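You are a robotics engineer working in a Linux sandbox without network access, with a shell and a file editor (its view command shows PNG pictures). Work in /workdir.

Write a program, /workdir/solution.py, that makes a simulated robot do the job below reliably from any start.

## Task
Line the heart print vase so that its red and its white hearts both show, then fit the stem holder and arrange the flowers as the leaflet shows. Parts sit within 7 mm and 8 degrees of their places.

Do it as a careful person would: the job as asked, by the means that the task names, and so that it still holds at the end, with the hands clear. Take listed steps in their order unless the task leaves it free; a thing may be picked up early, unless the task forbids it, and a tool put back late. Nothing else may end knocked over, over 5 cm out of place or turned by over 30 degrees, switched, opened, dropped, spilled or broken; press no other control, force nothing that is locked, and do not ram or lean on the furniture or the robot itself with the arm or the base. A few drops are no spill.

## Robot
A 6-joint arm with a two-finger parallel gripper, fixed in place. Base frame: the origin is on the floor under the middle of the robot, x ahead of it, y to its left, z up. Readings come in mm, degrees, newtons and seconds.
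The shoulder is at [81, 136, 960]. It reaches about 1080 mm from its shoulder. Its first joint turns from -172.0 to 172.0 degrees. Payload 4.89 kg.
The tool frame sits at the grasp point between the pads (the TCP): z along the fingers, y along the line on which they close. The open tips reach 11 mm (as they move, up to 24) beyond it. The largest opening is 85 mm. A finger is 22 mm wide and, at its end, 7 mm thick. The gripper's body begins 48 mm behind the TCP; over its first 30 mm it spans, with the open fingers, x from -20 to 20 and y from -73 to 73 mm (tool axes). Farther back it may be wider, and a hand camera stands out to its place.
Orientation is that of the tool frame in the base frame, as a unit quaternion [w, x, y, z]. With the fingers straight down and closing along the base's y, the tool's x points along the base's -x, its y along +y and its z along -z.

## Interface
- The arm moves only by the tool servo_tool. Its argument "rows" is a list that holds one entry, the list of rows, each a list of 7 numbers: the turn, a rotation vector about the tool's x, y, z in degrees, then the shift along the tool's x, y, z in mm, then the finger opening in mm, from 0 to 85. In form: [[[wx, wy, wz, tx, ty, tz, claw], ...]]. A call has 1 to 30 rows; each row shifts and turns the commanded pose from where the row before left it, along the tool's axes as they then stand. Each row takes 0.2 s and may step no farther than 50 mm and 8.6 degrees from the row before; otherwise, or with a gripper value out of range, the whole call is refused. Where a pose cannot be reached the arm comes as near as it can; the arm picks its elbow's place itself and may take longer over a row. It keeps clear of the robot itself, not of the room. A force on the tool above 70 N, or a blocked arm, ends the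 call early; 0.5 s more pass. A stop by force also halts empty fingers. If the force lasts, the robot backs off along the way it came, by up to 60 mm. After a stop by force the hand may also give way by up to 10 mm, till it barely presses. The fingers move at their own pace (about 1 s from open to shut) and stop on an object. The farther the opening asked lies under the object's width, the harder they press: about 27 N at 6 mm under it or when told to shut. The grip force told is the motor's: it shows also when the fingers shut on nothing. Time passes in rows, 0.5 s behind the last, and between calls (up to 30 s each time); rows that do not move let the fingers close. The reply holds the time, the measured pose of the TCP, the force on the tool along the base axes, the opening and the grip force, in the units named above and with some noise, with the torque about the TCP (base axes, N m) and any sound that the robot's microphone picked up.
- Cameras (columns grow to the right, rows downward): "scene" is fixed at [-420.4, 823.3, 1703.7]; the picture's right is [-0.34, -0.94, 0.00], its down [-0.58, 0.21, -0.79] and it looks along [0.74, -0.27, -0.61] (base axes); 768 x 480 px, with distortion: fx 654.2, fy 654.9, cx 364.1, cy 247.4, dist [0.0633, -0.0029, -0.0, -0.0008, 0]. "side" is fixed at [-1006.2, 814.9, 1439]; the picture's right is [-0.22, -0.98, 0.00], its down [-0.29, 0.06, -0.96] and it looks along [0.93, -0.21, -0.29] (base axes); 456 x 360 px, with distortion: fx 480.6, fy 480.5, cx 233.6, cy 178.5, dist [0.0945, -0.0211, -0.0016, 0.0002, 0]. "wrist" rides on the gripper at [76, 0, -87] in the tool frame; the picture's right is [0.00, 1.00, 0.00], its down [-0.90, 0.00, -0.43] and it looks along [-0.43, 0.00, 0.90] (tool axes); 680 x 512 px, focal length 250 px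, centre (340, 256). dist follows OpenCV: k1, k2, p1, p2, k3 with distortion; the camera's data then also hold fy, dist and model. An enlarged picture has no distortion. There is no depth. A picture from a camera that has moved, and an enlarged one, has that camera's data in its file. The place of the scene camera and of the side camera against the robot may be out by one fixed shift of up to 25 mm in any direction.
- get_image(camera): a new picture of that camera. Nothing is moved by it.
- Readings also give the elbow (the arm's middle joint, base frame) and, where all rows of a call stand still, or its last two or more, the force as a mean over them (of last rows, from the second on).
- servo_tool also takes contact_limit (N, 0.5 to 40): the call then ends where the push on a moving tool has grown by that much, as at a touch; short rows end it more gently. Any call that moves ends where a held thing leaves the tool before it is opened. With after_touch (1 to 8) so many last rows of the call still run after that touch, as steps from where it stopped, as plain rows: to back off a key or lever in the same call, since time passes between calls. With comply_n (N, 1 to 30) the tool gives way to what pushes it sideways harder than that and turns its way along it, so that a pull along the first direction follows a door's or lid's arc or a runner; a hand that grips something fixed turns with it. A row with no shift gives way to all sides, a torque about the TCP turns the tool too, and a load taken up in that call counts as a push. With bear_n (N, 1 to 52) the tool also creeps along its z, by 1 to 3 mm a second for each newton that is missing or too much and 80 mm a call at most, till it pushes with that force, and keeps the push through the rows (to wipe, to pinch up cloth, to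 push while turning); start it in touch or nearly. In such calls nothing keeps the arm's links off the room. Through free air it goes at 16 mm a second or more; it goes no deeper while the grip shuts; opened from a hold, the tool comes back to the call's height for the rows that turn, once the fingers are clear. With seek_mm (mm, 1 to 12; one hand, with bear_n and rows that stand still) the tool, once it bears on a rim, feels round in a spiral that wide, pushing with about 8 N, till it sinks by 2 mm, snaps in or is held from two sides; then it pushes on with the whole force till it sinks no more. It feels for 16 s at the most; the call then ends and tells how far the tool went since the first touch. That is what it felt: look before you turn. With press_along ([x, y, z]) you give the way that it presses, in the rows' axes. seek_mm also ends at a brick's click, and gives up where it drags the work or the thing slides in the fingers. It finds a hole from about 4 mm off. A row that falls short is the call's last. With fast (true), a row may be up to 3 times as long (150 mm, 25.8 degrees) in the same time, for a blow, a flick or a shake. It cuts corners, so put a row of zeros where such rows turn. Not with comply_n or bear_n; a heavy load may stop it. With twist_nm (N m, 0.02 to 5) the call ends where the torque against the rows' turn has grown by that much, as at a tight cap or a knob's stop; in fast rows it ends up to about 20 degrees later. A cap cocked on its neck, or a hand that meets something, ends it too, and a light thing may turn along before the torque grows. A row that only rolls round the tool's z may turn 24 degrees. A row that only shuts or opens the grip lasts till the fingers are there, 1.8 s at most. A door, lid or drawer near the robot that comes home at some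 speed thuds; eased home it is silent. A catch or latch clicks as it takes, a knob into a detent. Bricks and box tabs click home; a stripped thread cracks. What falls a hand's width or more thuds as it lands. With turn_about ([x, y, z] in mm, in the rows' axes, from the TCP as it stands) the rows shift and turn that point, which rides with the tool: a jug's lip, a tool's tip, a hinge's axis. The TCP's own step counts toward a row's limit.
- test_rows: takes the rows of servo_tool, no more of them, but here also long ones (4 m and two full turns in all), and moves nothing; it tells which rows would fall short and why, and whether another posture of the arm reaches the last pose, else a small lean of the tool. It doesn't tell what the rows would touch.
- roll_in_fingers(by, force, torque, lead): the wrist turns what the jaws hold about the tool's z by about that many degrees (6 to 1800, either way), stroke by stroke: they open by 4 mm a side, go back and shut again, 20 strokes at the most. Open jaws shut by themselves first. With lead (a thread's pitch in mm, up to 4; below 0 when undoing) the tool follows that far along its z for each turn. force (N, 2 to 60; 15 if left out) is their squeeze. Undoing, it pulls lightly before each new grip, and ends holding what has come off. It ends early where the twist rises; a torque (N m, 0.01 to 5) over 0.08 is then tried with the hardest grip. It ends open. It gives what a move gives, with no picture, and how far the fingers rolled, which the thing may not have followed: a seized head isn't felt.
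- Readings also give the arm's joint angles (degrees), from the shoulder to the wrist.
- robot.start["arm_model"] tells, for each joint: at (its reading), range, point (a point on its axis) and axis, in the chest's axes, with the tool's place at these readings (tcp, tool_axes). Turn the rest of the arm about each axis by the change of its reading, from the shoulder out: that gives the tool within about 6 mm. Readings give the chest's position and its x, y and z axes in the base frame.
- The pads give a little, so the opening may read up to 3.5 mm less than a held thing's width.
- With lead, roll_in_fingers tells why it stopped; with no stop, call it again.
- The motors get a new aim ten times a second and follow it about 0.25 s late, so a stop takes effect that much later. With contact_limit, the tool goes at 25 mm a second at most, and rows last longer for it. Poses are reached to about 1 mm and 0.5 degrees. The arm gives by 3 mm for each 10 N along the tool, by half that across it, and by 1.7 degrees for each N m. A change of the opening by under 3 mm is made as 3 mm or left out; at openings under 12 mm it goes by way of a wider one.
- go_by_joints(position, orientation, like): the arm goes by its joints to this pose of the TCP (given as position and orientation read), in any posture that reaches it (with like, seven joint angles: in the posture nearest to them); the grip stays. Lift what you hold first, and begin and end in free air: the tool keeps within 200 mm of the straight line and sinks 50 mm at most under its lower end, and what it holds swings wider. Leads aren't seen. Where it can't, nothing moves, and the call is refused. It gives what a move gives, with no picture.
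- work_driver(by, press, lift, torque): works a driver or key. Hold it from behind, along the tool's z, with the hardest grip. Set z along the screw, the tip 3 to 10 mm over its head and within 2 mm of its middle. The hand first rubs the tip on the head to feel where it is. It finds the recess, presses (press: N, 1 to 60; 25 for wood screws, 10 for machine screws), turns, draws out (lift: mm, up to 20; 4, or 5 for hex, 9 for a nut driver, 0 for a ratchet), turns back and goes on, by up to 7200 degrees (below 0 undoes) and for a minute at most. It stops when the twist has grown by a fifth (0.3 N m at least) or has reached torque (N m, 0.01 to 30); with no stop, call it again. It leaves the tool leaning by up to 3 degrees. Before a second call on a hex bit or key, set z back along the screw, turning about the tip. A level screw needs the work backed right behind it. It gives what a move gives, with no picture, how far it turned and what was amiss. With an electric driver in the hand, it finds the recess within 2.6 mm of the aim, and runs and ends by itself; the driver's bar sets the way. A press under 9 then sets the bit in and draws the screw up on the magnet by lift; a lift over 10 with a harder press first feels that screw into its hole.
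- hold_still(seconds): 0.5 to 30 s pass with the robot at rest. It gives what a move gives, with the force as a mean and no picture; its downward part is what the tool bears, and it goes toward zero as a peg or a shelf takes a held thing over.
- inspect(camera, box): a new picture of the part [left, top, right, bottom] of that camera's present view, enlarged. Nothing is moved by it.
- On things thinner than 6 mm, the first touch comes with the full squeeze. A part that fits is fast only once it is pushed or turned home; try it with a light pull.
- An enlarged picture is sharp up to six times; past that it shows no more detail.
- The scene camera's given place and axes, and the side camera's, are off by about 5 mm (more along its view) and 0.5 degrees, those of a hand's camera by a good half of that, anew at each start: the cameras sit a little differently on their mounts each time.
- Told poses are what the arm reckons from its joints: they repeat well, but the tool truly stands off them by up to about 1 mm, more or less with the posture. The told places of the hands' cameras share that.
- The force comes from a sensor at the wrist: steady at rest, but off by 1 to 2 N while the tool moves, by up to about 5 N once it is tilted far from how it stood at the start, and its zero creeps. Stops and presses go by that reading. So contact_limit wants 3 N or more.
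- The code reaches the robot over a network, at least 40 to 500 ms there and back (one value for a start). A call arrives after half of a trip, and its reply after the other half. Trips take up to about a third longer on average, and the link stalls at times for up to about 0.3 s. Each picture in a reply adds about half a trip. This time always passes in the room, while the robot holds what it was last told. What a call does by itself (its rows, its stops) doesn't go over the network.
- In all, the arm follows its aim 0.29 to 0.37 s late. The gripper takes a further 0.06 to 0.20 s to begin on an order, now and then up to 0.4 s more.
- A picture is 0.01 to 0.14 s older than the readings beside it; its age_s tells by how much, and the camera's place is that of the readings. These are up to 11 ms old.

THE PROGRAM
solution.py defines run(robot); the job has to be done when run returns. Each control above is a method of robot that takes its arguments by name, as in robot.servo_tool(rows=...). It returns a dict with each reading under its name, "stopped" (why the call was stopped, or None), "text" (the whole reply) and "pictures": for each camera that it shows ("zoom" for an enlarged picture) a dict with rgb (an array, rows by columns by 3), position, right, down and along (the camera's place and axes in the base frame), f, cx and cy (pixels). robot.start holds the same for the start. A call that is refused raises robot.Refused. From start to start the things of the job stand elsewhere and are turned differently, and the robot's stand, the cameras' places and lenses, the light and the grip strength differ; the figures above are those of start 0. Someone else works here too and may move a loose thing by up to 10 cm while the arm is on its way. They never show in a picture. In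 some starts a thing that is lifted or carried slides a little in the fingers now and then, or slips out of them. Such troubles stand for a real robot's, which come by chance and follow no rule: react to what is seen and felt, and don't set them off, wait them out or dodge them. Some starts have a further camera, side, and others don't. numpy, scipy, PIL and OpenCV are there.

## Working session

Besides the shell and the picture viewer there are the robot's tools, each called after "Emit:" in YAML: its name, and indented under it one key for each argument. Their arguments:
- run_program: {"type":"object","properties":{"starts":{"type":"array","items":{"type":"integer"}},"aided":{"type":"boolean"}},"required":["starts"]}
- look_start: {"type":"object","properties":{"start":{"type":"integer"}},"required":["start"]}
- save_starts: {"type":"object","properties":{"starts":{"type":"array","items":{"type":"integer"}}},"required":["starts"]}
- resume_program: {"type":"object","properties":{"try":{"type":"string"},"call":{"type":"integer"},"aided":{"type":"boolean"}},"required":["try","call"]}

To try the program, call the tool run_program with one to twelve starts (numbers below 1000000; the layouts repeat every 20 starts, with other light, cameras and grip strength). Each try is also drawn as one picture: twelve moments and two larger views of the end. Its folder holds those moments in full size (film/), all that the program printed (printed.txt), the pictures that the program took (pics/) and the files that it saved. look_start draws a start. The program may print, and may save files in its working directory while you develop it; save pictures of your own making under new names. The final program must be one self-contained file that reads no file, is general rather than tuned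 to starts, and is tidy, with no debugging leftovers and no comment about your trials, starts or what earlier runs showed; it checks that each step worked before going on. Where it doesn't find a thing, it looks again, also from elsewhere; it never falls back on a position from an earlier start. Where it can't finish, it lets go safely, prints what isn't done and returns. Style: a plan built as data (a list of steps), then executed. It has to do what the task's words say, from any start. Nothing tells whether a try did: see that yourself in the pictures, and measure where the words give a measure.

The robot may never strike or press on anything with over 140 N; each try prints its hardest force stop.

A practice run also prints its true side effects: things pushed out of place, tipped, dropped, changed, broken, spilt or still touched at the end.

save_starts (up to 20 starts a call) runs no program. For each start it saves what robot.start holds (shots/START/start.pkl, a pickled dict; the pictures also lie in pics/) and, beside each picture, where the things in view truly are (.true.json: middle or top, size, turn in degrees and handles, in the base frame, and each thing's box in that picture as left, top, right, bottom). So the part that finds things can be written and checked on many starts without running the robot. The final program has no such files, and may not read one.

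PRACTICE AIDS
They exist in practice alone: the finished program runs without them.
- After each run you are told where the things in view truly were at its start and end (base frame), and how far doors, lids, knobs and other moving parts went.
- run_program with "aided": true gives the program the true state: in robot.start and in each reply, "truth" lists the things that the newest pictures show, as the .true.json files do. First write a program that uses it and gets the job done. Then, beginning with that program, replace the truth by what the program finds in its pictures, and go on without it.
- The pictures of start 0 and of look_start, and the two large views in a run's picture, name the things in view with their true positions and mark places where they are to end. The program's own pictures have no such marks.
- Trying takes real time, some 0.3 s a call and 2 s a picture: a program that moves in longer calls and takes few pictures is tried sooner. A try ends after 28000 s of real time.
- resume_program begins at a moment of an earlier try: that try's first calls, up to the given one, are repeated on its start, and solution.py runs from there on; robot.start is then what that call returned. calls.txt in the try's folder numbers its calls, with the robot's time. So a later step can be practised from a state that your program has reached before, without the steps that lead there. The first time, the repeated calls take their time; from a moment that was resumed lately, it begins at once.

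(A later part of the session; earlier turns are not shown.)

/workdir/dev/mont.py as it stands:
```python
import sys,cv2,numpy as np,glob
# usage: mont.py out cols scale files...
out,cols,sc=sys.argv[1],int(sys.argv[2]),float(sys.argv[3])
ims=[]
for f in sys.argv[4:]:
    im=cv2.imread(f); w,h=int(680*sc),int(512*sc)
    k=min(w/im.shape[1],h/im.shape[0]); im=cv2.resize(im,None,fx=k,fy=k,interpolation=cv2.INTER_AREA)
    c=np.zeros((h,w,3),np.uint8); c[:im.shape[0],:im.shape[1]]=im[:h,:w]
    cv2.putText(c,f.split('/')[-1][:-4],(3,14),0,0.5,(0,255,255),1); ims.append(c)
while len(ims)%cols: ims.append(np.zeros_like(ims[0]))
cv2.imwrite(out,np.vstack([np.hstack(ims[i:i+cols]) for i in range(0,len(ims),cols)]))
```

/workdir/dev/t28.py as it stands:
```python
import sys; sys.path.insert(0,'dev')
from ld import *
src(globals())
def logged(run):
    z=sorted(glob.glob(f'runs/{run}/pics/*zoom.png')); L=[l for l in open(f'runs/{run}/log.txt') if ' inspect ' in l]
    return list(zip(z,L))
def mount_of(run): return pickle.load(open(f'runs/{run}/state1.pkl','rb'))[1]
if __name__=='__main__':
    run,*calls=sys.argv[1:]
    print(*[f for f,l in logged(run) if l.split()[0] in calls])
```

Emit:
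run_program:
  starts: [82,83,84,85,86,87,88,89,90,91,92,93]

```text
start 82: the program ran to its end; ended at 447 s after 256 calls; force stops 0; side effects: none; picture: runs/042_start82/film.png
truly, at the start (base frame, mm): heart print vase middle [485.0, 709.0, 833.0], turned 29.0 degrees; pink card liner middle [396.0, 821.0, 831.0], turned -42.0 degrees; stem holder middle [325.0, 742.0, 796.0], turned -42.0 degrees; heart pick middle [707.0, 539.0, 864.0], turned -48.0 degrees; red rose middle [655.0, 595.0, 847.0], turned -48.0 degrees; white rosebud middle [564.0, 511.0, 831.0], turned -48.0 degrees; red rose middle [756.0, 484.0, 847.0], turned -48.0 degrees; pink rosebud middle [613.0, 457.0, 831.0], turned -48.0 degrees; red rose middle [609.0, 554.0, 848.0], turned -48.0 degrees; white rosebud middle [663.0, 401.0, 831.0], turned -48.0 degrees; red rose middle [709.0, 441.0, 848.0], turned -48.0 degrees; pink rosebud middle [658.0, 497.0, 831.0], turned -48.0 degrees; red card liner middle [232.0, 824.0, 831.0], turned -42.0 degrees
truly, at the end (base frame, mm): heart print vase middle [485.0, 709.0, 833.0], turned 29.0 degrees; pink card liner middle [484.0, 709.0, 836.0], turned -42.0 degrees; stem holder middle [485.0, 709.0, 903.0], turned -34.0 degrees; heart pick middle [485.0, 708.0, 994.0], turned -34.0 degrees; red rose middle [448.0, 732.0, 960.0], turned -91.0 degrees; white rosebud middle [523.0, 715.0, 944.0], turned 50.0 degrees; red rose middle [460.0, 673.0, 960.0], turned -75.0 degrees; pink rosebud middle [478.0, 746.0, 944.0], turned -110.0 degrees; red rose middle [510.0, 745.0, 960.0], turned -35.0 degrees; white rosebud middle [448.0, 701.0, 944.0], turned -46.0 degrees; red rose middle [521.0, 684.0, 960.0],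 turned -3.0 degrees; pink rosebud middle [492.0, 671.0, 944.0], turned 34.0 degrees
truly, parts that move: butterfly box flap turns from 0 (shut) to 95 (open) degrees: -0 at the start, -0 to -0 on the way, -0 at the end; easel strut turns from 0 (shut) to 45 (open) degrees: 45.2 at the start, 45.2 to 45.2 on the way, 45.2 at the end
All done.

start 83: the program ran to its end; ended at 394 s after 269 calls; force stops 0; side effects: none; picture: runs/042_start83/film.png
truly, at the start (base frame, mm): heart print vase middle [560.0, 692.0, 833.0], turned 44.0 degrees; pink card liner middle [424.0, 788.0, 831.0], turned -49.0 degrees; stem holder middle [344.0, 719.0, 796.0], turned -49.0 degrees; heart pick middle [680.0, 545.0, 864.0], turned -46.0 degrees; red rose middle [626.0, 599.0, 847.0], turned -46.0 degrees; white rosebud middle [537.0, 511.0, 831.0], turned -46.0 degrees; red rose middle [731.0, 492.0, 847.0], turned -46.0 degrees; pink rosebud middle [589.0, 459.0, 830.0], turned -46.0 degrees; red rose middle [582.0, 556.0, 848.0], turned -46.0 degrees; white rosebud middle [641.0, 405.0, 831.0], turned -46.0 degrees; red rose middle [685.0, 447.0, 848.0], turned -46.0 degrees; pink rosebud middle [632.0, 501.0, 831.0], turned -46.0 degrees
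truly, at the end (base frame, mm): heart print vase middle [560.0, 692.0, 833.0], turned 44.0 degrees; pink card liner middle [560.0, 691.0, 836.0], turned -83.0 degrees; stem holder middle [560.0, 692.0, 903.0], turned -39.0 degrees; heart pick middle [560.0, 689.0, 994.0], turned -39.0 degrees; red rose middle [526.0, 719.0, 960.0], turned -98.0 degrees; white rosebud middle [598.0, 696.0, 944.0], turned 22.0 degrees; red rose middle [534.0, 657.0, 960.0], turned 18.0 degrees; pink rosebud middle [556.0, 730.0, 944.0], turned -96.0 degrees; red rose middle [587.0, 726.0, 960.0], turned -39.0 degrees; white rosebud middle [522.0, 688.0, 944.0], turned -50.0 degrees; red rose middle [593.0, 663.0, 960.0], turned 24.0 degrees; pink rosebud middle [564.0, 653.0, 944.0], turned 23.0 degrees
truly, parts that move: butterfly box flap turns from 0 (shut) to 95 (open) degrees: -0 at the start, -0 to -0 on the way, -0 at the end
Trying to line the vase with the pink liner: the pink liner is not where it was.
All done.

start 84: the program ran to its end; ended at 401 s after 280 calls; force stops 0; side effects: none; picture: runs/042_start84/film.png
truly, at the start (base frame, mm): heart print vase middle [479.0, 668.0, 833.0], turned 56.0 degrees; pink card liner middle [382.0, 839.0, 831.0], turned -44.0 degrees; stem holder middle [308.0, 763.0, 796.0], turned -44.0 degrees; heart pick middle [704.0, 527.0, 864.0], turned -54.0 degrees; red rose middle [658.0, 588.0, 847.0], turned -54.0 degrees; white rosebud middle [559.0, 514.0, 831.0], turned -54.0 degrees; red rose middle [747.0, 467.0, 847.0], turned -54.0 degrees; pink rosebud middle [603.0, 454.0, 830.0], turned -54.0 degrees; red rose middle [609.0, 552.0, 848.0], turned -54.0 degrees; white rosebud middle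 [647.0, 394.0, 830.0], turned -54.0 degrees; red rose middle [696.0, 430.0, 848.0], turned -54.0 degrees; pink rosebud middle [652.0, 491.0, 831.0], turned -54.0 degrees
truly, at the end (base frame, mm): heart print vase middle [479.0, 668.0, 833.0], turned 56.0 degrees; pink card liner middle [479.0, 668.0, 836.0], turned -47.0 degrees; stem holder middle [479.0, 668.0, 903.0], turned -35.0 degrees; heart pick middle [477.0, 670.0, 994.0], turned -34.0 degrees; red rose middle [455.0, 631.0, 960.0], turned 9.0 degrees; white rosebud middle [441.0, 660.0, 944.0], turned -50.0 degrees; red rose middle [442.0, 691.0, 960.0], turned -84.0 degrees; pink rosebud middle [471.0, 705.0, 944.0], turned -121.0 degrees; red rose middle [514.0, 641.0, 960.0], turned 9.0 degrees; white rosebud middle [516.0, 675.0, 944.0], turned 46.0 degrees; red rose middle [503.0, 704.0, 960.0], turned -12.0 degrees; pink rosebud middle [485.0, 630.0, 944.0], turned -95.0 degrees
truly, parts that move: butterfly box flap turns from 0 (shut) to 95 (open) degrees: -0 at the start, -0 to -0 on the way, -0 at the end
All done.

start 85: the program ran to its end; ended at 428 s after 277 calls; force stops 0; side effects: none; picture: runs/042_start85/film.png
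truly, at the start (base frame, mm): heart print vase middle [533.0, 653.0, 833.0], turned 39.0 degrees; pink card liner middle [416.0, 848.0, 831.0], turned -38.0 degrees; stem holder middle [350.0, 765.0, 796.0], turned -38.0 degrees; heart pick middle [703.0, 546.0, 864.0], turned -40.0 degrees; red rose middle [644.0, 594.0, 847.0], turned -40.0 degrees; white rosebud middle [565.0, 498.0, 831.0], turned -40.0 degrees; red rose middle [760.0, 498.0, 847.0], turned -40.0 degrees; pink rosebud middle [622.0, 451.0, 830.0], turned -40.0 degrees; red rose middle [605.0, 548.0, 848.0], turned -40.0 degrees; white rosebud middle [679.0, 403.0, 831.0], turned -40.0 degrees; red rose middle [718.0, 449.0, 848.0], turned -40.0 degrees; pink rosebud middle [661.0, 498.0, 831.0], turned -40.0 degrees
truly, at the end (base frame, mm): heart print vase middle [533.0, 653.0, 833.0], turned 39.0 degrees; pink card liner middle [533.0, 653.0, 836.0], turned -40.0 degrees; stem holder middle [533.0, 654.0, 903.0], turned -39.0 degrees; heart pick middle [532.0, 652.0, 994.0], turned -39.0 degrees; red rose middle [499.0, 681.0, 960.0], turned -132.0 degrees; white rosebud middle [571.0, 656.0, 944.0], turned 52.0 degrees; red rose middle [505.0, 621.0, 960.0], turned -67.0 degrees; pink rosebud middle [528.0, 692.0, 944.0], turned -100.0 degrees; red rose middle [561.0, 688.0, 960.0], turned -53.0 degrees; white rosebud middle [495.0, 652.0, 944.0], turned -41.0 degrees; red rose middle [566.0, 625.0, 960.0], turned 34.0 degrees; pink rosebud middle [538.0, 616.0, 944.0], turned 20.0 degrees
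truly, parts that move: butterfly box flap turns from 0 (shut) to 95 (open) degrees: -0 at the start, -0 to -0 on the way, -0 at the end; easel strut turns from 0 (shut) to 45 (open) degrees: 45.2 at the start, 45.2 to 45.2 on the way, 45.2 at the end
Trying to fit the stem holder: the stem holder is not where it was.
All done.

start 86: the program ran to its end; ended at 377 s after 271 calls; force stops 0; side effects: none; picture: runs/042_start86/film.png
truly, at the start (base frame, mm): heart print vase middle [537.0, 662.0, 833.0], turned 27.0 degrees; pink card liner middle [401.0, 841.0, 831.0], turned -33.0 degrees; stem holder middle [343.0, 752.0, 796.0], turned -33.0 degrees; heart pick middle [699.0, 535.0, 864.0], turned -44.0 degrees; red rose middle [643.0, 588.0, 847.0], turned -44.0 degrees; white rosebud middle [558.0, 498.0, 831.0], turned -44.0 degrees; red rose middle [751.0, 483.0, 847.0], turned -44.0 degrees; pink rosebud middle [610.0, 447.0, 831.0], turned -44.0 degrees; red rose middle [600.0, 544.0, 848.0], turned -44.0 degrees; white rosebud middle [664.0, 395.0, 831.0], turned -44.0 degrees; red rose middle [707.0, 438.0, 848.0], turned -44.0 degrees; pink rosebud middle [653.0, 490.0, 831.0], turned -44.0 degrees
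truly, at the end (base frame, mm): heart print vase middle [537.0, 662.0, 833.0], turned 27.0 degrees; pink card liner middle [537.0, 662.0, 835.0], turned -37.0 degrees; stem holder middle [537.0, 662.0, 903.0], turned -38.0 degrees; heart pick middle [537.0, 659.0, 994.0], turned -38.0 degrees; red rose middle [502.0, 687.0, 960.0], turned -125.0 degrees; white rosebud middle [575.0, 665.0, 944.0], turned 47.0 degrees; red rose middle [509.0, 628.0, 960.0], turned -75.0 degrees; pink rosebud middle [534.0, 700.0, 944.0], turned -88.0 degrees; red rose middle [564.0, 696.0, 960.0], turned -63.0 degrees; white rosebud middle [499.0, 656.0, 944.0], turned -51.0 degrees; red rose middle [571.0, 634.0, 960.0], turned 8.0 degrees; pink rosebud middle [540.0, 623.0, 944.0], turned 48.0 degrees
truly, parts that move: butterfly box flap turns from 0 (shut) to 95 (open) degrees: -0 at the start, -0 to -0 on the way, -0 at the end
All done.

start 87: the program ran to its end; ended at 398 s after 251 calls; force stops 0; side effects: none; picture: runs/042_start87/film.png
truly, at the start (base frame, mm): heart print vase middle [528.0, 686.0, 833.0], turned 50.0 degrees; pink card liner middle [400.0, 814.0, 831.0], turned -48.0 degrees; stem holder middle [322.0, 743.0, 796.0], turned -48.0 degrees; heart pick middle [694.0, 522.0, 864.0], turned -57.0 degrees; red rose middle [652.0, 585.0, 847.0], turned -57.0 degrees; white rosebud middle [548.0, 516.0, 831.0], turned -57.0 degrees; red rose middle [734.0, 460.0, 847.0], turned -57.0 degrees; pink rosebud middle [589.0, 455.0, 831.0], turned -57.0 degrees; red rose middle [601.0, 552.0, 848.0], turned -57.0 degrees; white rosebud middle [629.0, 392.0, 831.0], turned -57.0 degrees; red rose middle [681.0, 425.0,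 848.0], turned -57.0 degrees; pink rosebud middle [640.0, 488.0, 831.0], turned -57.0 degrees
truly, at the end (base frame, mm): heart print vase middle [528.0, 686.0, 833.0], turned 50.0 degrees; pink card liner middle [528.0, 685.0, 836.0], turned -47.0 degrees; stem holder middle [528.0, 685.0, 903.0], turned -37.0 degrees; heart pick middle [525.0, 684.0, 994.0], turned -37.0 degrees; red rose middle [499.0, 651.0, 960.0], turned -112.0 degrees; white rosebud middle [490.0, 679.0, 944.0], turned -64.0 degrees; red rose middle [492.0, 710.0, 960.0], turned -90.0 degrees; pink rosebud middle [523.0, 723.0, 944.0], turned -121.0 degrees; red rose middle [562.0, 659.0, 960.0], turned -12.0 degrees; white rosebud middle [566.0, 689.0, 944.0], turned 46.0 degrees; red rose middle [555.0, 720.0, 960.0], turned -50.0 degrees; pink rosebud middle [531.0, 647.0, 944.0], turned -98.0 degrees
truly, parts that move: butterfly box flap turns from 0 (shut) to 95 (open) degrees: -0 at the start, -0 to -0 on the way, -0 at the end; easel strut turns from 0 (shut) to 45 (open) degrees: 45.2 at the start, 45.2 to 45.2 on the way, 45.2 at the end
All done.

start 88: the program ran to its end; ended at 466 s after 268 calls; force stops 0; side effects: none; picture: runs/042_start88/film.png
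truly, at the start (base frame, mm): heart print vase middle [554.0, 676.0, 833.0], turned 59.0 degrees; pink card liner middle [421.0, 787.0, 831.0], turned -48.0 degrees; stem holder middle [343.0, 716.0, 796.0], turned -48.0 degrees; heart pick middle [705.0, 533.0, 864.0], turned -52.0 degrees; red rose middle [657.0, 592.0, 847.0], turned -52.0 degrees; white rosebud middle [560.0, 515.0, 831.0], turned -52.0 degrees; red rose middle [750.0, 475.0, 847.0], turned -52.0 degrees; pink rosebud middle [606.0, 457.0, 830.0], turned -52.0 degrees; red rose middle [609.0, 555.0, 848.0], turned -52.0 degrees; white rosebud middle [652.0, 398.0, 830.0], turned -52.0 degrees; red rose middle [700.0, 436.0, 848.0], turned -52.0 degrees; pink rosebud middle [653.0, 495.0, 831.0], turned -52.0 degrees
truly, at the end (base frame, mm): heart print vase middle [554.0, 676.0, 833.0], turned 59.0 degrees; pink card liner middle [553.0, 676.0, 836.0], turned -49.0 degrees; stem holder middle [554.0, 676.0, 903.0], turned -39.0 degrees; heart pick middle [556.0, 676.0, 994.0], turned -37.0 degrees; red rose middle [519.0, 702.0, 960.0], turned -127.0 degrees; white rosebud middle [592.0, 680.0, 944.0], turned 44.0 degrees; red rose middle [527.0, 641.0, 960.0], turned 13.0 degrees; pink rosebud middle [550.0, 714.0, 944.0], turned -98.0 degrees; red rose middle [581.0, 710.0, 960.0], turned -44.0 degrees; white rosebud middle [516.0, 671.0, 944.0], turned -69.0 degrees; red rose middle [587.0, 648.0, 960.0], turned -10.0 degrees; pink rosebud middle [558.0, 638.0, 944.0], turned 31.0 degrees
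truly, parts that move: butterfly box flap turns from 0 (shut) to 95 (open) degrees: -0 at the start, -0 to -0 on the way, -0 at the end; easel strut turns from 0 (shut) to 45 (open) degrees: 45.2 at the start, 45.2 to 45.2 on the way, 45.2 at the end
All done.

start 89: the program ran to its end; ended at 437 s after 271 calls; force stops 0; side effects: none; picture: runs/042_start89/film.png
truly, at the start (base frame, mm): heart print vase middle [552.0, 660.0, 833.0], turned 51.0 degrees; pink card liner middle [388.0, 834.0, 831.0], turned -49.0 degrees; stem holder middle [308.0, 765.0, 796.0], turned -49.0 degrees; heart pick middle [697.0, 527.0, 864.0], turned -56.0 degrees; red rose middle [653.0, 590.0, 847.0], turned -56.0 degrees; white rosebud middle [551.0, 519.0, 831.0], turned -56.0 degrees; red rose middle [738.0, 466.0, 847.0], turned -56.0 degrees; pink rosebud middle [593.0, 458.0, 831.0], turned -56.0 degrees; red rose middle [603.0, 556.0, 848.0], turned -56.0 degrees; white rosebud middle [635.0, 397.0, 831.0], turned -56.0 degrees; red rose middle [685.0, 430.0, 848.0], turned -56.0 degrees; pink rosebud middle [643.0, 492.0, 831.0], turned -56.0 degrees
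truly, at the end (base frame, mm): heart print vase middle [552.0, 660.0, 833.0], turned 51.0 degrees; pink card liner middle [553.0, 659.0, 836.0], turned -53.0 degrees; stem holder middle [552.0, 659.0, 903.0], turned -40.0 degrees; heart pick middle [552.0, 662.0, 994.0], turned -40.0 degrees; red rose middle [526.0, 625.0, 960.0], turned -63.0 degrees; white rosebud middle [514.0, 655.0, 944.0], turned -49.0 degrees; red rose middle [517.0, 686.0, 960.0], turned -84.0 degrees; pink rosebud middle [549.0, 698.0, 944.0], turned -109.0 degrees; red rose middle [585.0, 631.0, 960.0], turned -58.0 degrees; white rosebud middle [590.0, 663.0, 944.0], turned 43.0 degrees; red rose middle [580.0, 693.0, 960.0], turned -38.0 degrees; pink rosebud middle [555.0, 621.0, 944.0], turned -101.0 degrees
truly, parts that move: butterfly box flap turns from 0 (shut) to 95 (open) degrees: -0 at the start, -0 to -0 on the way, -0 at the end
All done.

start 90: the program ran to its end; ended at 492 s after 291 calls; force stops 0; side effects: none; picture: runs/042_start90/film.png
truly, at the start (base frame, mm): heart print vase middle [481.0, 692.0, 833.0], turned 22.0 degrees; pink card liner middle [394.0, 807.0, 831.0], turned -49.0 degrees; stem holder middle [314.0, 737.0, 796.0], turned -49.0 degrees; heart pick middle [677.0, 539.0, 864.0], turned -31.0 degrees; red rose middle [611.0, 577.0, 847.0], turned -31.0 degrees; white rosebud middle [549.0, 470.0, 831.0], turned -31.0 degrees; red rose middle [740.0, 500.0, 847.0], turned -31.0 degrees; pink rosebud middle [612.0, 433.0, 831.0], turned -31.0 degrees; red rose middle [580.0, 525.0, 848.0], turned -31.0 degrees; white rosebud middle [676.0, 394.0, 831.0], turned -31.0 degrees; red rose middle [708.0, 446.0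, 848.0], turned -31.0 degrees; pink rosebud middle [643.0, 485.0, 831.0], turned -31.0 degrees
truly, at the end (base frame, mm): heart print vase middle [481.0, 692.0, 833.0], turned 22.0 degrees; pink card liner middle [481.0, 691.0, 836.0], turned -47.0 degrees; stem holder middle [481.0, 691.0, 903.0], turned -33.0 degrees; heart pick middle [478.0, 690.0, 994.0], turned -33.0 degrees; red rose middle [444.0, 714.0, 960.0], turned -60.0 degrees; white rosebud middle [519.0, 698.0, 944.0], turned 59.0 degrees; red rose middle [456.0, 655.0, 960.0], turned -79.0 degrees; pink rosebud middle [471.0, 729.0, 944.0], turned -93.0 degrees; red rose middle [504.0, 728.0, 960.0], turned -3.0 degrees; white rosebud middle [443.0, 684.0, 944.0], turned -51.0 degrees; red rose middle [517.0, 667.0, 960.0], turned 30.0 degrees; pink rosebud middle [490.0, 654.0, 944.0], turned 27.0 degrees
truly, parts that move: butterfly box flap turns from 0 (shut) to 95 (open) degrees: -0 at the start, -0 to -0 on the way, -0 at the end
Trying to put a red rose in the hole at 270 degrees: it slipped out of the fingers.
All done.

start 91: the program ran to its end; ended at 390 s after 261 calls; force stops 0; side effects: none; picture: runs/042_start91/film.png
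truly, at the start (base frame, mm): heart print vase middle [517.0, 645.0, 833.0], turned 43.0 degrees; pink card liner middle [401.0, 827.0, 831.0], turned -37.0 degrees; stem holder middle [337.0, 742.0, 796.0], turned -37.0 degrees; heart pick middle [675.0, 549.0, 864.0], turned -30.0 degrees; red rose middle [608.0, 587.0, 847.0], turned -30.0 degrees; white rosebud middle [548.0, 478.0, 831.0], turned -30.0 degrees; red rose middle [739.0, 513.0, 847.0], turned -30.0 degrees; pink rosebud middle [611.0, 442.0, 831.0], turned -30.0 degrees; red rose middle [577.0, 533.0, 848.0], turned -30.0 degrees; white rosebud middle [677.0, 405.0, 831.0], turned -30.0 degrees; red rose middle [707.0, 457.0, 848.0], turned -30.0 degrees; pink rosebud middle [642.0, 495.0, 831.0], turned -30.0 degrees; red card liner middle [237.0, 816.0, 831.0], turned -37.0 degrees
truly, at the end (base frame, mm): heart print vase middle [517.0, 645.0, 833.0], turned 43.0 degrees; pink card liner middle [516.0, 645.0, 836.0], turned -38.0 degrees; stem holder middle [517.0, 645.0, 903.0], turned -38.0 degrees; heart pick middle [514.0, 644.0, 994.0], turned -38.0 degrees; red rose middle [482.0, 670.0, 960.0], turned -121.0 degrees; white rosebud middle [555.0, 648.0, 944.0], turned 60.0 degrees; red rose middle [491.0, 609.0, 960.0], turned 33.0 degrees; pink rosebud middle [511.0, 683.0, 944.0], turned -98.0 degrees; red rose middle [544.0, 679.0, 960.0], turned -70.0 degrees; white rosebud middle [479.0, 639.0, 944.0], turned -68.0 degrees; red rose middle [551.0, 617.0, 960.0], turned 31.0 degrees; pink rosebud middle [520.0, 607.0, 944.0], turned 36.0 degrees
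truly, parts that move: butterfly box flap turns from 0 (shut) to 95 (open) degrees: -0 at the start, -0 to -0 on the way, -0 at the end
All done.

start 92: the program ran to its end; ended at 413 s after 299 calls; force stops 0; side effects: none; picture: runs/042_start92/film.png
truly, at the start (base frame, mm): heart print vase middle [499.0, 663.0, 833.0], turned 21.0 degrees; pink card liner middle [433.0, 815.0, 831.0], turned -36.0 degrees; stem holder middle [371.0, 729.0, 796.0], turned -36.0 degrees; heart pick middle [700.0, 546.0, 864.0], turned -37.0 degrees; red rose middle [638.0, 592.0, 847.0], turned -37.0 degrees; white rosebud middle [565.0, 492.0, 831.0], turned -37.0 degrees; red rose middle [759.0, 501.0, 847.0], turned -37.0 degrees; pink rosebud middle [623.0, 447.0, 830.0], turned -37.0 degrees; red rose middle [601.0, 543.0, 848.0], turned -37.0 degrees; white rosebud middle [683.0, 403.0, 831.0], turned -37.0 degrees; red rose middle [720.0, 451.0, 848.0], turned -37.0 degrees; pink rosebud middle [660.0, 496.0, 831.0], turned -37.0 degrees; red card liner middle [269.0, 800.0, 831.0], turned -36.0 degrees; liner board middle [351.0, 807.0, 764.0], turned -36.0 degrees; white card liner middle [333.0, 888.0, 831.0], turned -36.0 degrees
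truly, at the end (base frame, mm): heart print vase middle [499.0, 663.0, 833.0], turned 21.0 degrees; pink card liner middle [498.0, 662.0, 836.0], turned -74.0 degrees; stem holder middle [500.0, 662.0, 903.0], turned -37.0 degrees; heart pick middle [497.0, 663.0, 994.0], turned -37.0 degrees; red rose middle [465.0, 688.0, 960.0], turned -162.0 degrees; white rosebud middle [537.0, 670.0, 944.0], turned 55.0 degrees; red rose middle [475.0, 626.0, 960.0], turned 35.0 degrees; pink rosebud middle [493.0, 700.0, 944.0], turned -97.0 degrees; red rose middle [526.0, 697.0, 960.0], turned -5.0 degrees; white rosebud middle [462.0, 655.0, 944.0], turned -66.0 degrees; red rose middle [534.0, 635.0, 960.0], turned 23.0 degrees; pink rosebud middle [504.0, 624.0, 944.0], turned 36.0 degrees
truly, parts that move: butterfly box flap turns from 0 (shut) to 95 (open) degrees: -0 at the start, -0 to -0 on the way, -0 at the end
Trying to line the vase with the pink liner: the pink liner is not where it was.
All done.

start 93: the program ran to its end; ended at 399 s after 276 calls; force stops 0; side effects: none; picture: runs/042_start93/film.png
truly, at the start (base frame, mm): heart print vase middle [494.0, 669.0, 833.0], turned 51.0 degrees; pink card liner middle [360.0, 860.0, 831.0], turned -43.0 degrees; stem holder middle [287.0, 783.0, 796.0], turned -43.0 degrees; heart pick middle [695.0, 543.0, 864.0], turned -48.0 degrees; red rose middle [643.0, 599.0, 847.0], turned -48.0 degrees; white rosebud middle [551.0, 515.0, 831.0], turned -48.0 degrees; red rose middle [743.0, 487.0, 847.0], turned -48.0 degrees; pink rosebud middle [601.0, 461.0, 831.0], turned -48.0 degrees; red rose middle [597.0, 558.0, 848.0], turned -48.0 degrees; white rosebud middle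 [651.0, 405.0, 831.0], turned -48.0 degrees; red rose middle [696.0, 445.0, 848.0], turned -48.0 degrees; pink rosebud middle [646.0, 501.0, 831.0], turned -48.0 degrees
truly, at the end (base frame, mm): heart print vase middle [494.0, 669.0, 833.0], turned 51.0 degrees; pink card liner middle [493.0, 669.0, 836.0], turned -88.0 degrees; stem holder middle [494.0, 669.0, 903.0], turned -37.0 degrees; heart pick middle [496.0, 670.0, 994.0], turned -37.0 degrees; red rose middle [458.0, 695.0, 960.0], turned -117.0 degrees; white rosebud middle [532.0, 673.0, 944.0], turned 45.0 degrees; red rose middle [468.0, 633.0, 960.0], turned 17.0 degrees; pink rosebud middle [489.0, 707.0, 944.0], turned -102.0 degrees; red rose middle [520.0, 704.0, 960.0], turned -38.0 degrees; white rosebud middle [456.0, 663.0, 944.0], turned -50.0 degrees; red rose middle [527.0, 641.0, 960.0], turned 11.0 degrees; pink rosebud middle [499.0, 631.0, 944.0], turned 30.0 degrees
truly, parts that move: butterfly box flap turns from 0 (shut) to 95 (open) degrees: -0 at the start, -0 to -0 on the way, -0 at the end
Trying to line the vase with the pink liner: the pink liner is not where it was.
Trying to put a red rose in the hole at 0 degrees: the red rose is not seen in its hole.
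All done.
```

```bash
cd /workdir; python3 dev/summ.py 042 | cut -c1-330; sed -n '/=== step 12/,$p' runs/042_start90/log.txt | grep "left the\|presence\|grip<grip" | cut -c1-150; c=$(sed -n '/=== step 10/,/=== step 11/p' runs/042_start93/log.txt | grep "look<is_planted" | awk '{print $1}'); sed -n '/=== step 10/,/=== step 11/p' runs/042_start93/log.txt | grep "presence\|push_in\|best_grasp" | cut -c1-130; python3 dev/mont.py /tmp/m.png 2 0.6 $(python3 dev/t28.py 042_start93 $c)
```

```text
042_start82 |0 o o o B |1 lip0.44 n1(0.4,0.6) |2 lip0.40 n1(-0.4,-0.4) n1(-0.0,-0.2) |3 B d37 |4 |5 d33 |6 d33 |7 d33 |8 d32 |9 H68 d33 |10 d33 |11 d33 |12 d32 |13
042_start83 |0 o o o B |1 !!! Trouble('the pink liner is not where it was') |1 lip0.49 n1(0.0,-0.6) |2 lip0.43 n1(-0.2,-0.8) n1(-0.3,0.5) |3 B d37 |4 |5 F3 d33 |6 d33 |7 d33 |8 d32 |9 H9? d33 |10 d33 |11 d34 |12 d33 |13
042_start84 |0 o o o B |1 lip0.33 n1(-0.5,-0.4) |2 lip0.54 n3(0.2,-0.3) n1(-0.1,0.2) |3 B F11 d38 |4 |5 d33 |6 d32 |7 H3 F4 d34 |8 H3 F3 d32 |9 d32 |10 d32 |11 d32 |12 d33 |13
042_start85 |0 o o o B |1 lip0.34 n1(0.5,0.7) |2 !!! Trouble('the stem holder is not where it was') |2 o o o lip0.38 n1(-0.1,-0.6) n1(-0.2,0.5) |3 B d37 |4 |5 d32 |6 d32 |7 H3 F4 d33 |8 d32 |9 d2 F6 d31 |10 d32 |11 d32 |12 d31 |13
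042_start86 |0 o o o B |1 lip0.42 n1(-0.9,0.4) |2 lip0.42 n1(-0.0,0.3) n2(-0.9,-0.2) |3 B d37 |4 |5 d32 |6 d32 |7 d32 |8 d32 |9 H59 d33 |10 H6 H7 d-1 F7 H5 F5 d33 |11 d33 |12 d32 |13
042_start87 |0 o o o B |1 lip0.27 n1(0.4,0.9) |2 lip0.37 n1(0.5,-0.3) n1(-0.5,0.2) |3 B d38 |4 |5 d33 |6 d33 |7 d33 |8 d33 |9 d34 |10 d33 |11 H9 H11 d33 |12 d33 |13
042_start88 |0 o o o B |1 lip0.28 n1(-0.1,-0.8) |2 lip0.39 n1(-0.3,0.4) n1(0.1,0.5) |3 B d-0 F7 d38 |4 |5 d33 |6 d32 |7 d33 |8 d32 |9 d33 |10 d32 |11 d32 |12 d32 |13
042_start89 |0 o o o B |1 lip0.32 n1(0.0,0.4) |2 lip0.39 n1(-0.7,0.0) n1(-0.0,-0.1) |3 B d38 |4 REGRIP |5 d33 |6 d32 |7 d34 |8 d33 |9 H10? d34 |10 d33 |11 d33 |12 H8 H4 d33 |13
042_start90 |0 o o o B |1 lip0.40 n1(0.0,-0.4) |2 lip0.38 n1(-0.4,-0.2) n1(-0.1,-0.6) |3 B d36 |4 |5 d33 |6 d33 |7 d33 |8 d32 |9 H13 F7 H14 H11 d32 |10 d32 |11 d32 |12 LEFT !!! Slipped('it slipped out of the fingers') |12 d33 |13
042_start91 |0 o o o B |1 lip0.31 n1(0.8,1.3) |2 lip0.42 n1(-0.2,-0.7) n2(-0.1,-0.5) |3 B F3 d37 |4 |5 d33 |6 d33 |7 d33 |8 H6 F6 d32 |9 F5 d34 |10 d33 |11 d33 |12 H3 d33 |13
042_start92 |0 o o o B |1 !!! Trouble('the pink liner is not where it was') |1 lip0.30 n1(0.3,-0.2) |2 lip0.30 n1(-0.7,-0.6) n1(-0.1,-0.2) |3 B d0 F3 d38 |4 REGRIP |5 d32 |6 d33 |7 H4 F4 d33 |8 d32 |9 d33 |10 d33 |11 d33 |12 H7 F6 H4 F4 d35 |13
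042_start93 |0 o o o B |1 !!! Trouble('the pink liner is not where it was') |1 lip0.36 n1(-0.2,0.7) |2 lip0.41 n1(-0.5,-0.4) n1(0.5,-0.2) |3 B d37 |4 |5 d33 |6 d33 |7 H5 F4 d33 |8 d33 |9 H9? d33 |10 d33 !!! Trouble('the red rose is not seen in its hole') |10 |11 d33 |12 d33 |13
258  439.1 grip<grip_stem<take_stem           3 [734.5 496.7 930.9] F [-1.6 -1.4  0.3] g 29.2 14.1  
260  441.9 take_stem<plant                    7 [734.  496.3 982.5] F [-1.7 -1.1 -2.8] g 23.9 0.1 stopped in row 7: the held thing left the tool; the 
       > presence 0.99 [740.2 500.3 763. ] [0. 0. 1.] 
       > presence 0.03 [473.5 677.9 881.3] [-0.2 -0.3  0.9] 
278  470.2 grip<grip_stem<take_stem           3 [736.1 492.3 930.3] F [-1.6 -1.2 -0.9] g 29.2 13.8  
       > best_grasp [29.7 32.6 31. ] 
220  313.5 feel<push_in<insert                7 [ 551.5  617.7 1061.4] F [1.  0.8 0.7] g 28.4 13.9  
221  316.3 feel<push_in<insert                12 [ 545.3  622.6 1039.2] F [1.4 1.  1.3] g 28.4 14.0 stopped in row 11: the force o
       > push_in depth 33.0 
       > presence 0.00 [696.7 445.1 763. ] [0. 0. 1.] 
       > presence 0.83 [505.3 660.7 880.9] [ 0.3 -0.2  0.9] 
```

View /tmp/m.png

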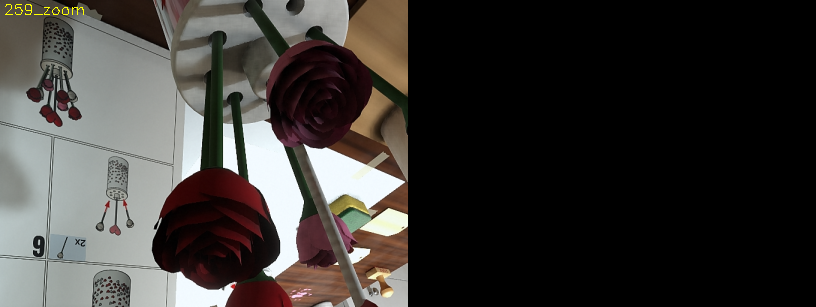

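```bash
cd /workdir && cat build.sh && wc -l src/* && cat src/a_base.py
```

```text
#!/bin/bash
# build.sh [dev]: joins the sources into solution.py
cd /workdir
python3 - "$@" <<'P'
import glob,sys
s='\n\n\n'.join(open(f).read().strip('\n') for f in sorted(glob.glob('src/*.py')))+'\n'
for extra in sys.argv[1:]: s+=open(f'dev/{extra}.py').read()
compile(s,'solution.py','exec'); open('solution.py','w').write(s); print(len(s.splitlines()),'lines')
P
  110 src/a_base.py
  184 src/b_view.py
  109 src/c_parts.py
  233 src/d_stems.py
  262 src/e_arm.py
  800 src/f_job.py
 1698 total
"""Lines the heart print vase, fits the stem holder and arranges the flowers.

Everything is measured with the hand camera. Lengths are in mm, angles in degrees.
A pose is a pair (position, 3x3 axes) in the base frame unless it is said to be in
the hand.
"""
import contextlib
import copy
import itertools
from dataclasses import dataclass
from functools import partial

import cv2
import numpy as np
from scipy import ndimage
from scipy.optimize import least_squares, linear_sum_assignment
from scipy.spatial.transform import Rotation

UP = np.array([0.0, 0.0, 1.0])
LEVEL = np.eye(3)

# ---------------------------------------------------------------- the kit

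TABLE, TABLE_BEARING = 760.0, 50.0
BOARD_HEIGHT, BLOCK_HEIGHT, BLOCK_FLOOR = 8.0, 40.0, 3.0
VASE_RADIUS, VASE_BORE, VASE_HEIGHT, VASE_FLOOR = 42.5, 39.5, 145.0, 12.0
LIP_RADIUS, LIP_HEIGHT = 41.5, 145.8
LINER_RADIUS, LINER_HEIGHT = 37.4, 126.0
# The holder's origin is the middle of its flange's top face.
FLANGE_RADIUS, FLANGE_THICK, SHOULDER_THICK, HOLDER_DEPTH = 46.0, 6.0, 6.0, 36.0
SEAT = TABLE + VASE_HEIGHT + FLANGE_THICK
KNOB_RADIUS, KNOB_HEIGHT, KNOB_MOUTH = 11.0, 19.3, 4.0
HOLE_RING, HOLE_LEAN, HOLE_DEPTH, MIDDLE_DEPTH = 26.3, 18.0, 33.0, 38.0
MOUTH_RING, HOLE_MOUTH = 27.2, 4.5
ENGAGED = 9.0   # a stem whose tip is this deep is in its hole


# ---------------------------------------------------------------- geometry

def unit(v):
    v = np.asarray(v, float)
    return v / np.linalg.norm(v, axis=-1, keepdims=True)


def heading(angle):
    a = np.radians(angle)
    return np.stack([np.cos(a), np.sin(a), 0.0 * a], -1)


def bearing(v):
    return np.degrees(np.arctan2(v[1], v[0]))


def wrap(angle, period=360.0):
    return (angle + period / 2) % period - period / 2


def turn(vector):
    return Rotation.from_rotvec(vector, degrees=True).as_matrix()


def turn_of(axes):
    return Rotation.from_matrix(axes).as_rotvec(degrees=True)


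def angle_between(a, b):
    return np.degrees(np.arccos(np.clip(unit(a) @ unit(b), -1, 1)))


def frame(z, x):
    """Axes with the given z, and with x as near to the given one as can be."""
    z = unit(z)
    x = unit(x - z * (z @ x))
    return np.column_stack([x, np.cross(z, x), z])


def leaning(azimuth, tilt, axis=UP):
    """Tool axes that point down `axis`, tilted towards `azimuth`, the camera below."""
    ahead = heading(azimuth)
    ahead = ahead - (axis + UP) * (axis @ ahead) / (1 + axis[2])
    t = np.radians(tilt)
    return frame(ahead * np.sin(t) - axis * np.cos(t), -ahead * np.cos(t) - axis * np.sin(t))


def compose(a, b):
    return a[0] + a[1] @ b[0], a[1] @ b[1]


def invert(a):
    return -a[1].T @ a[0], a[1].T


def shifted(pose, by):
    return pose[0] + by, pose[1]


def placed(pose, points):
    return pose[0] + np.asarray(points) @ pose[1].T


def between(a, b, shares):
    """Positions and axes along the straight way from pose a to pose b."""
    shares = np.asarray(shares)[:, None]
    return a[0] + shares * (b[0] - a[0]), turn(shares * turn_of(b[1] @ a[1].T)) @ a[1]


def circle(radius, z=0.0, count=48):
    return radius * heading(np.arange(count) * 360.0 / count) + z * UP
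```

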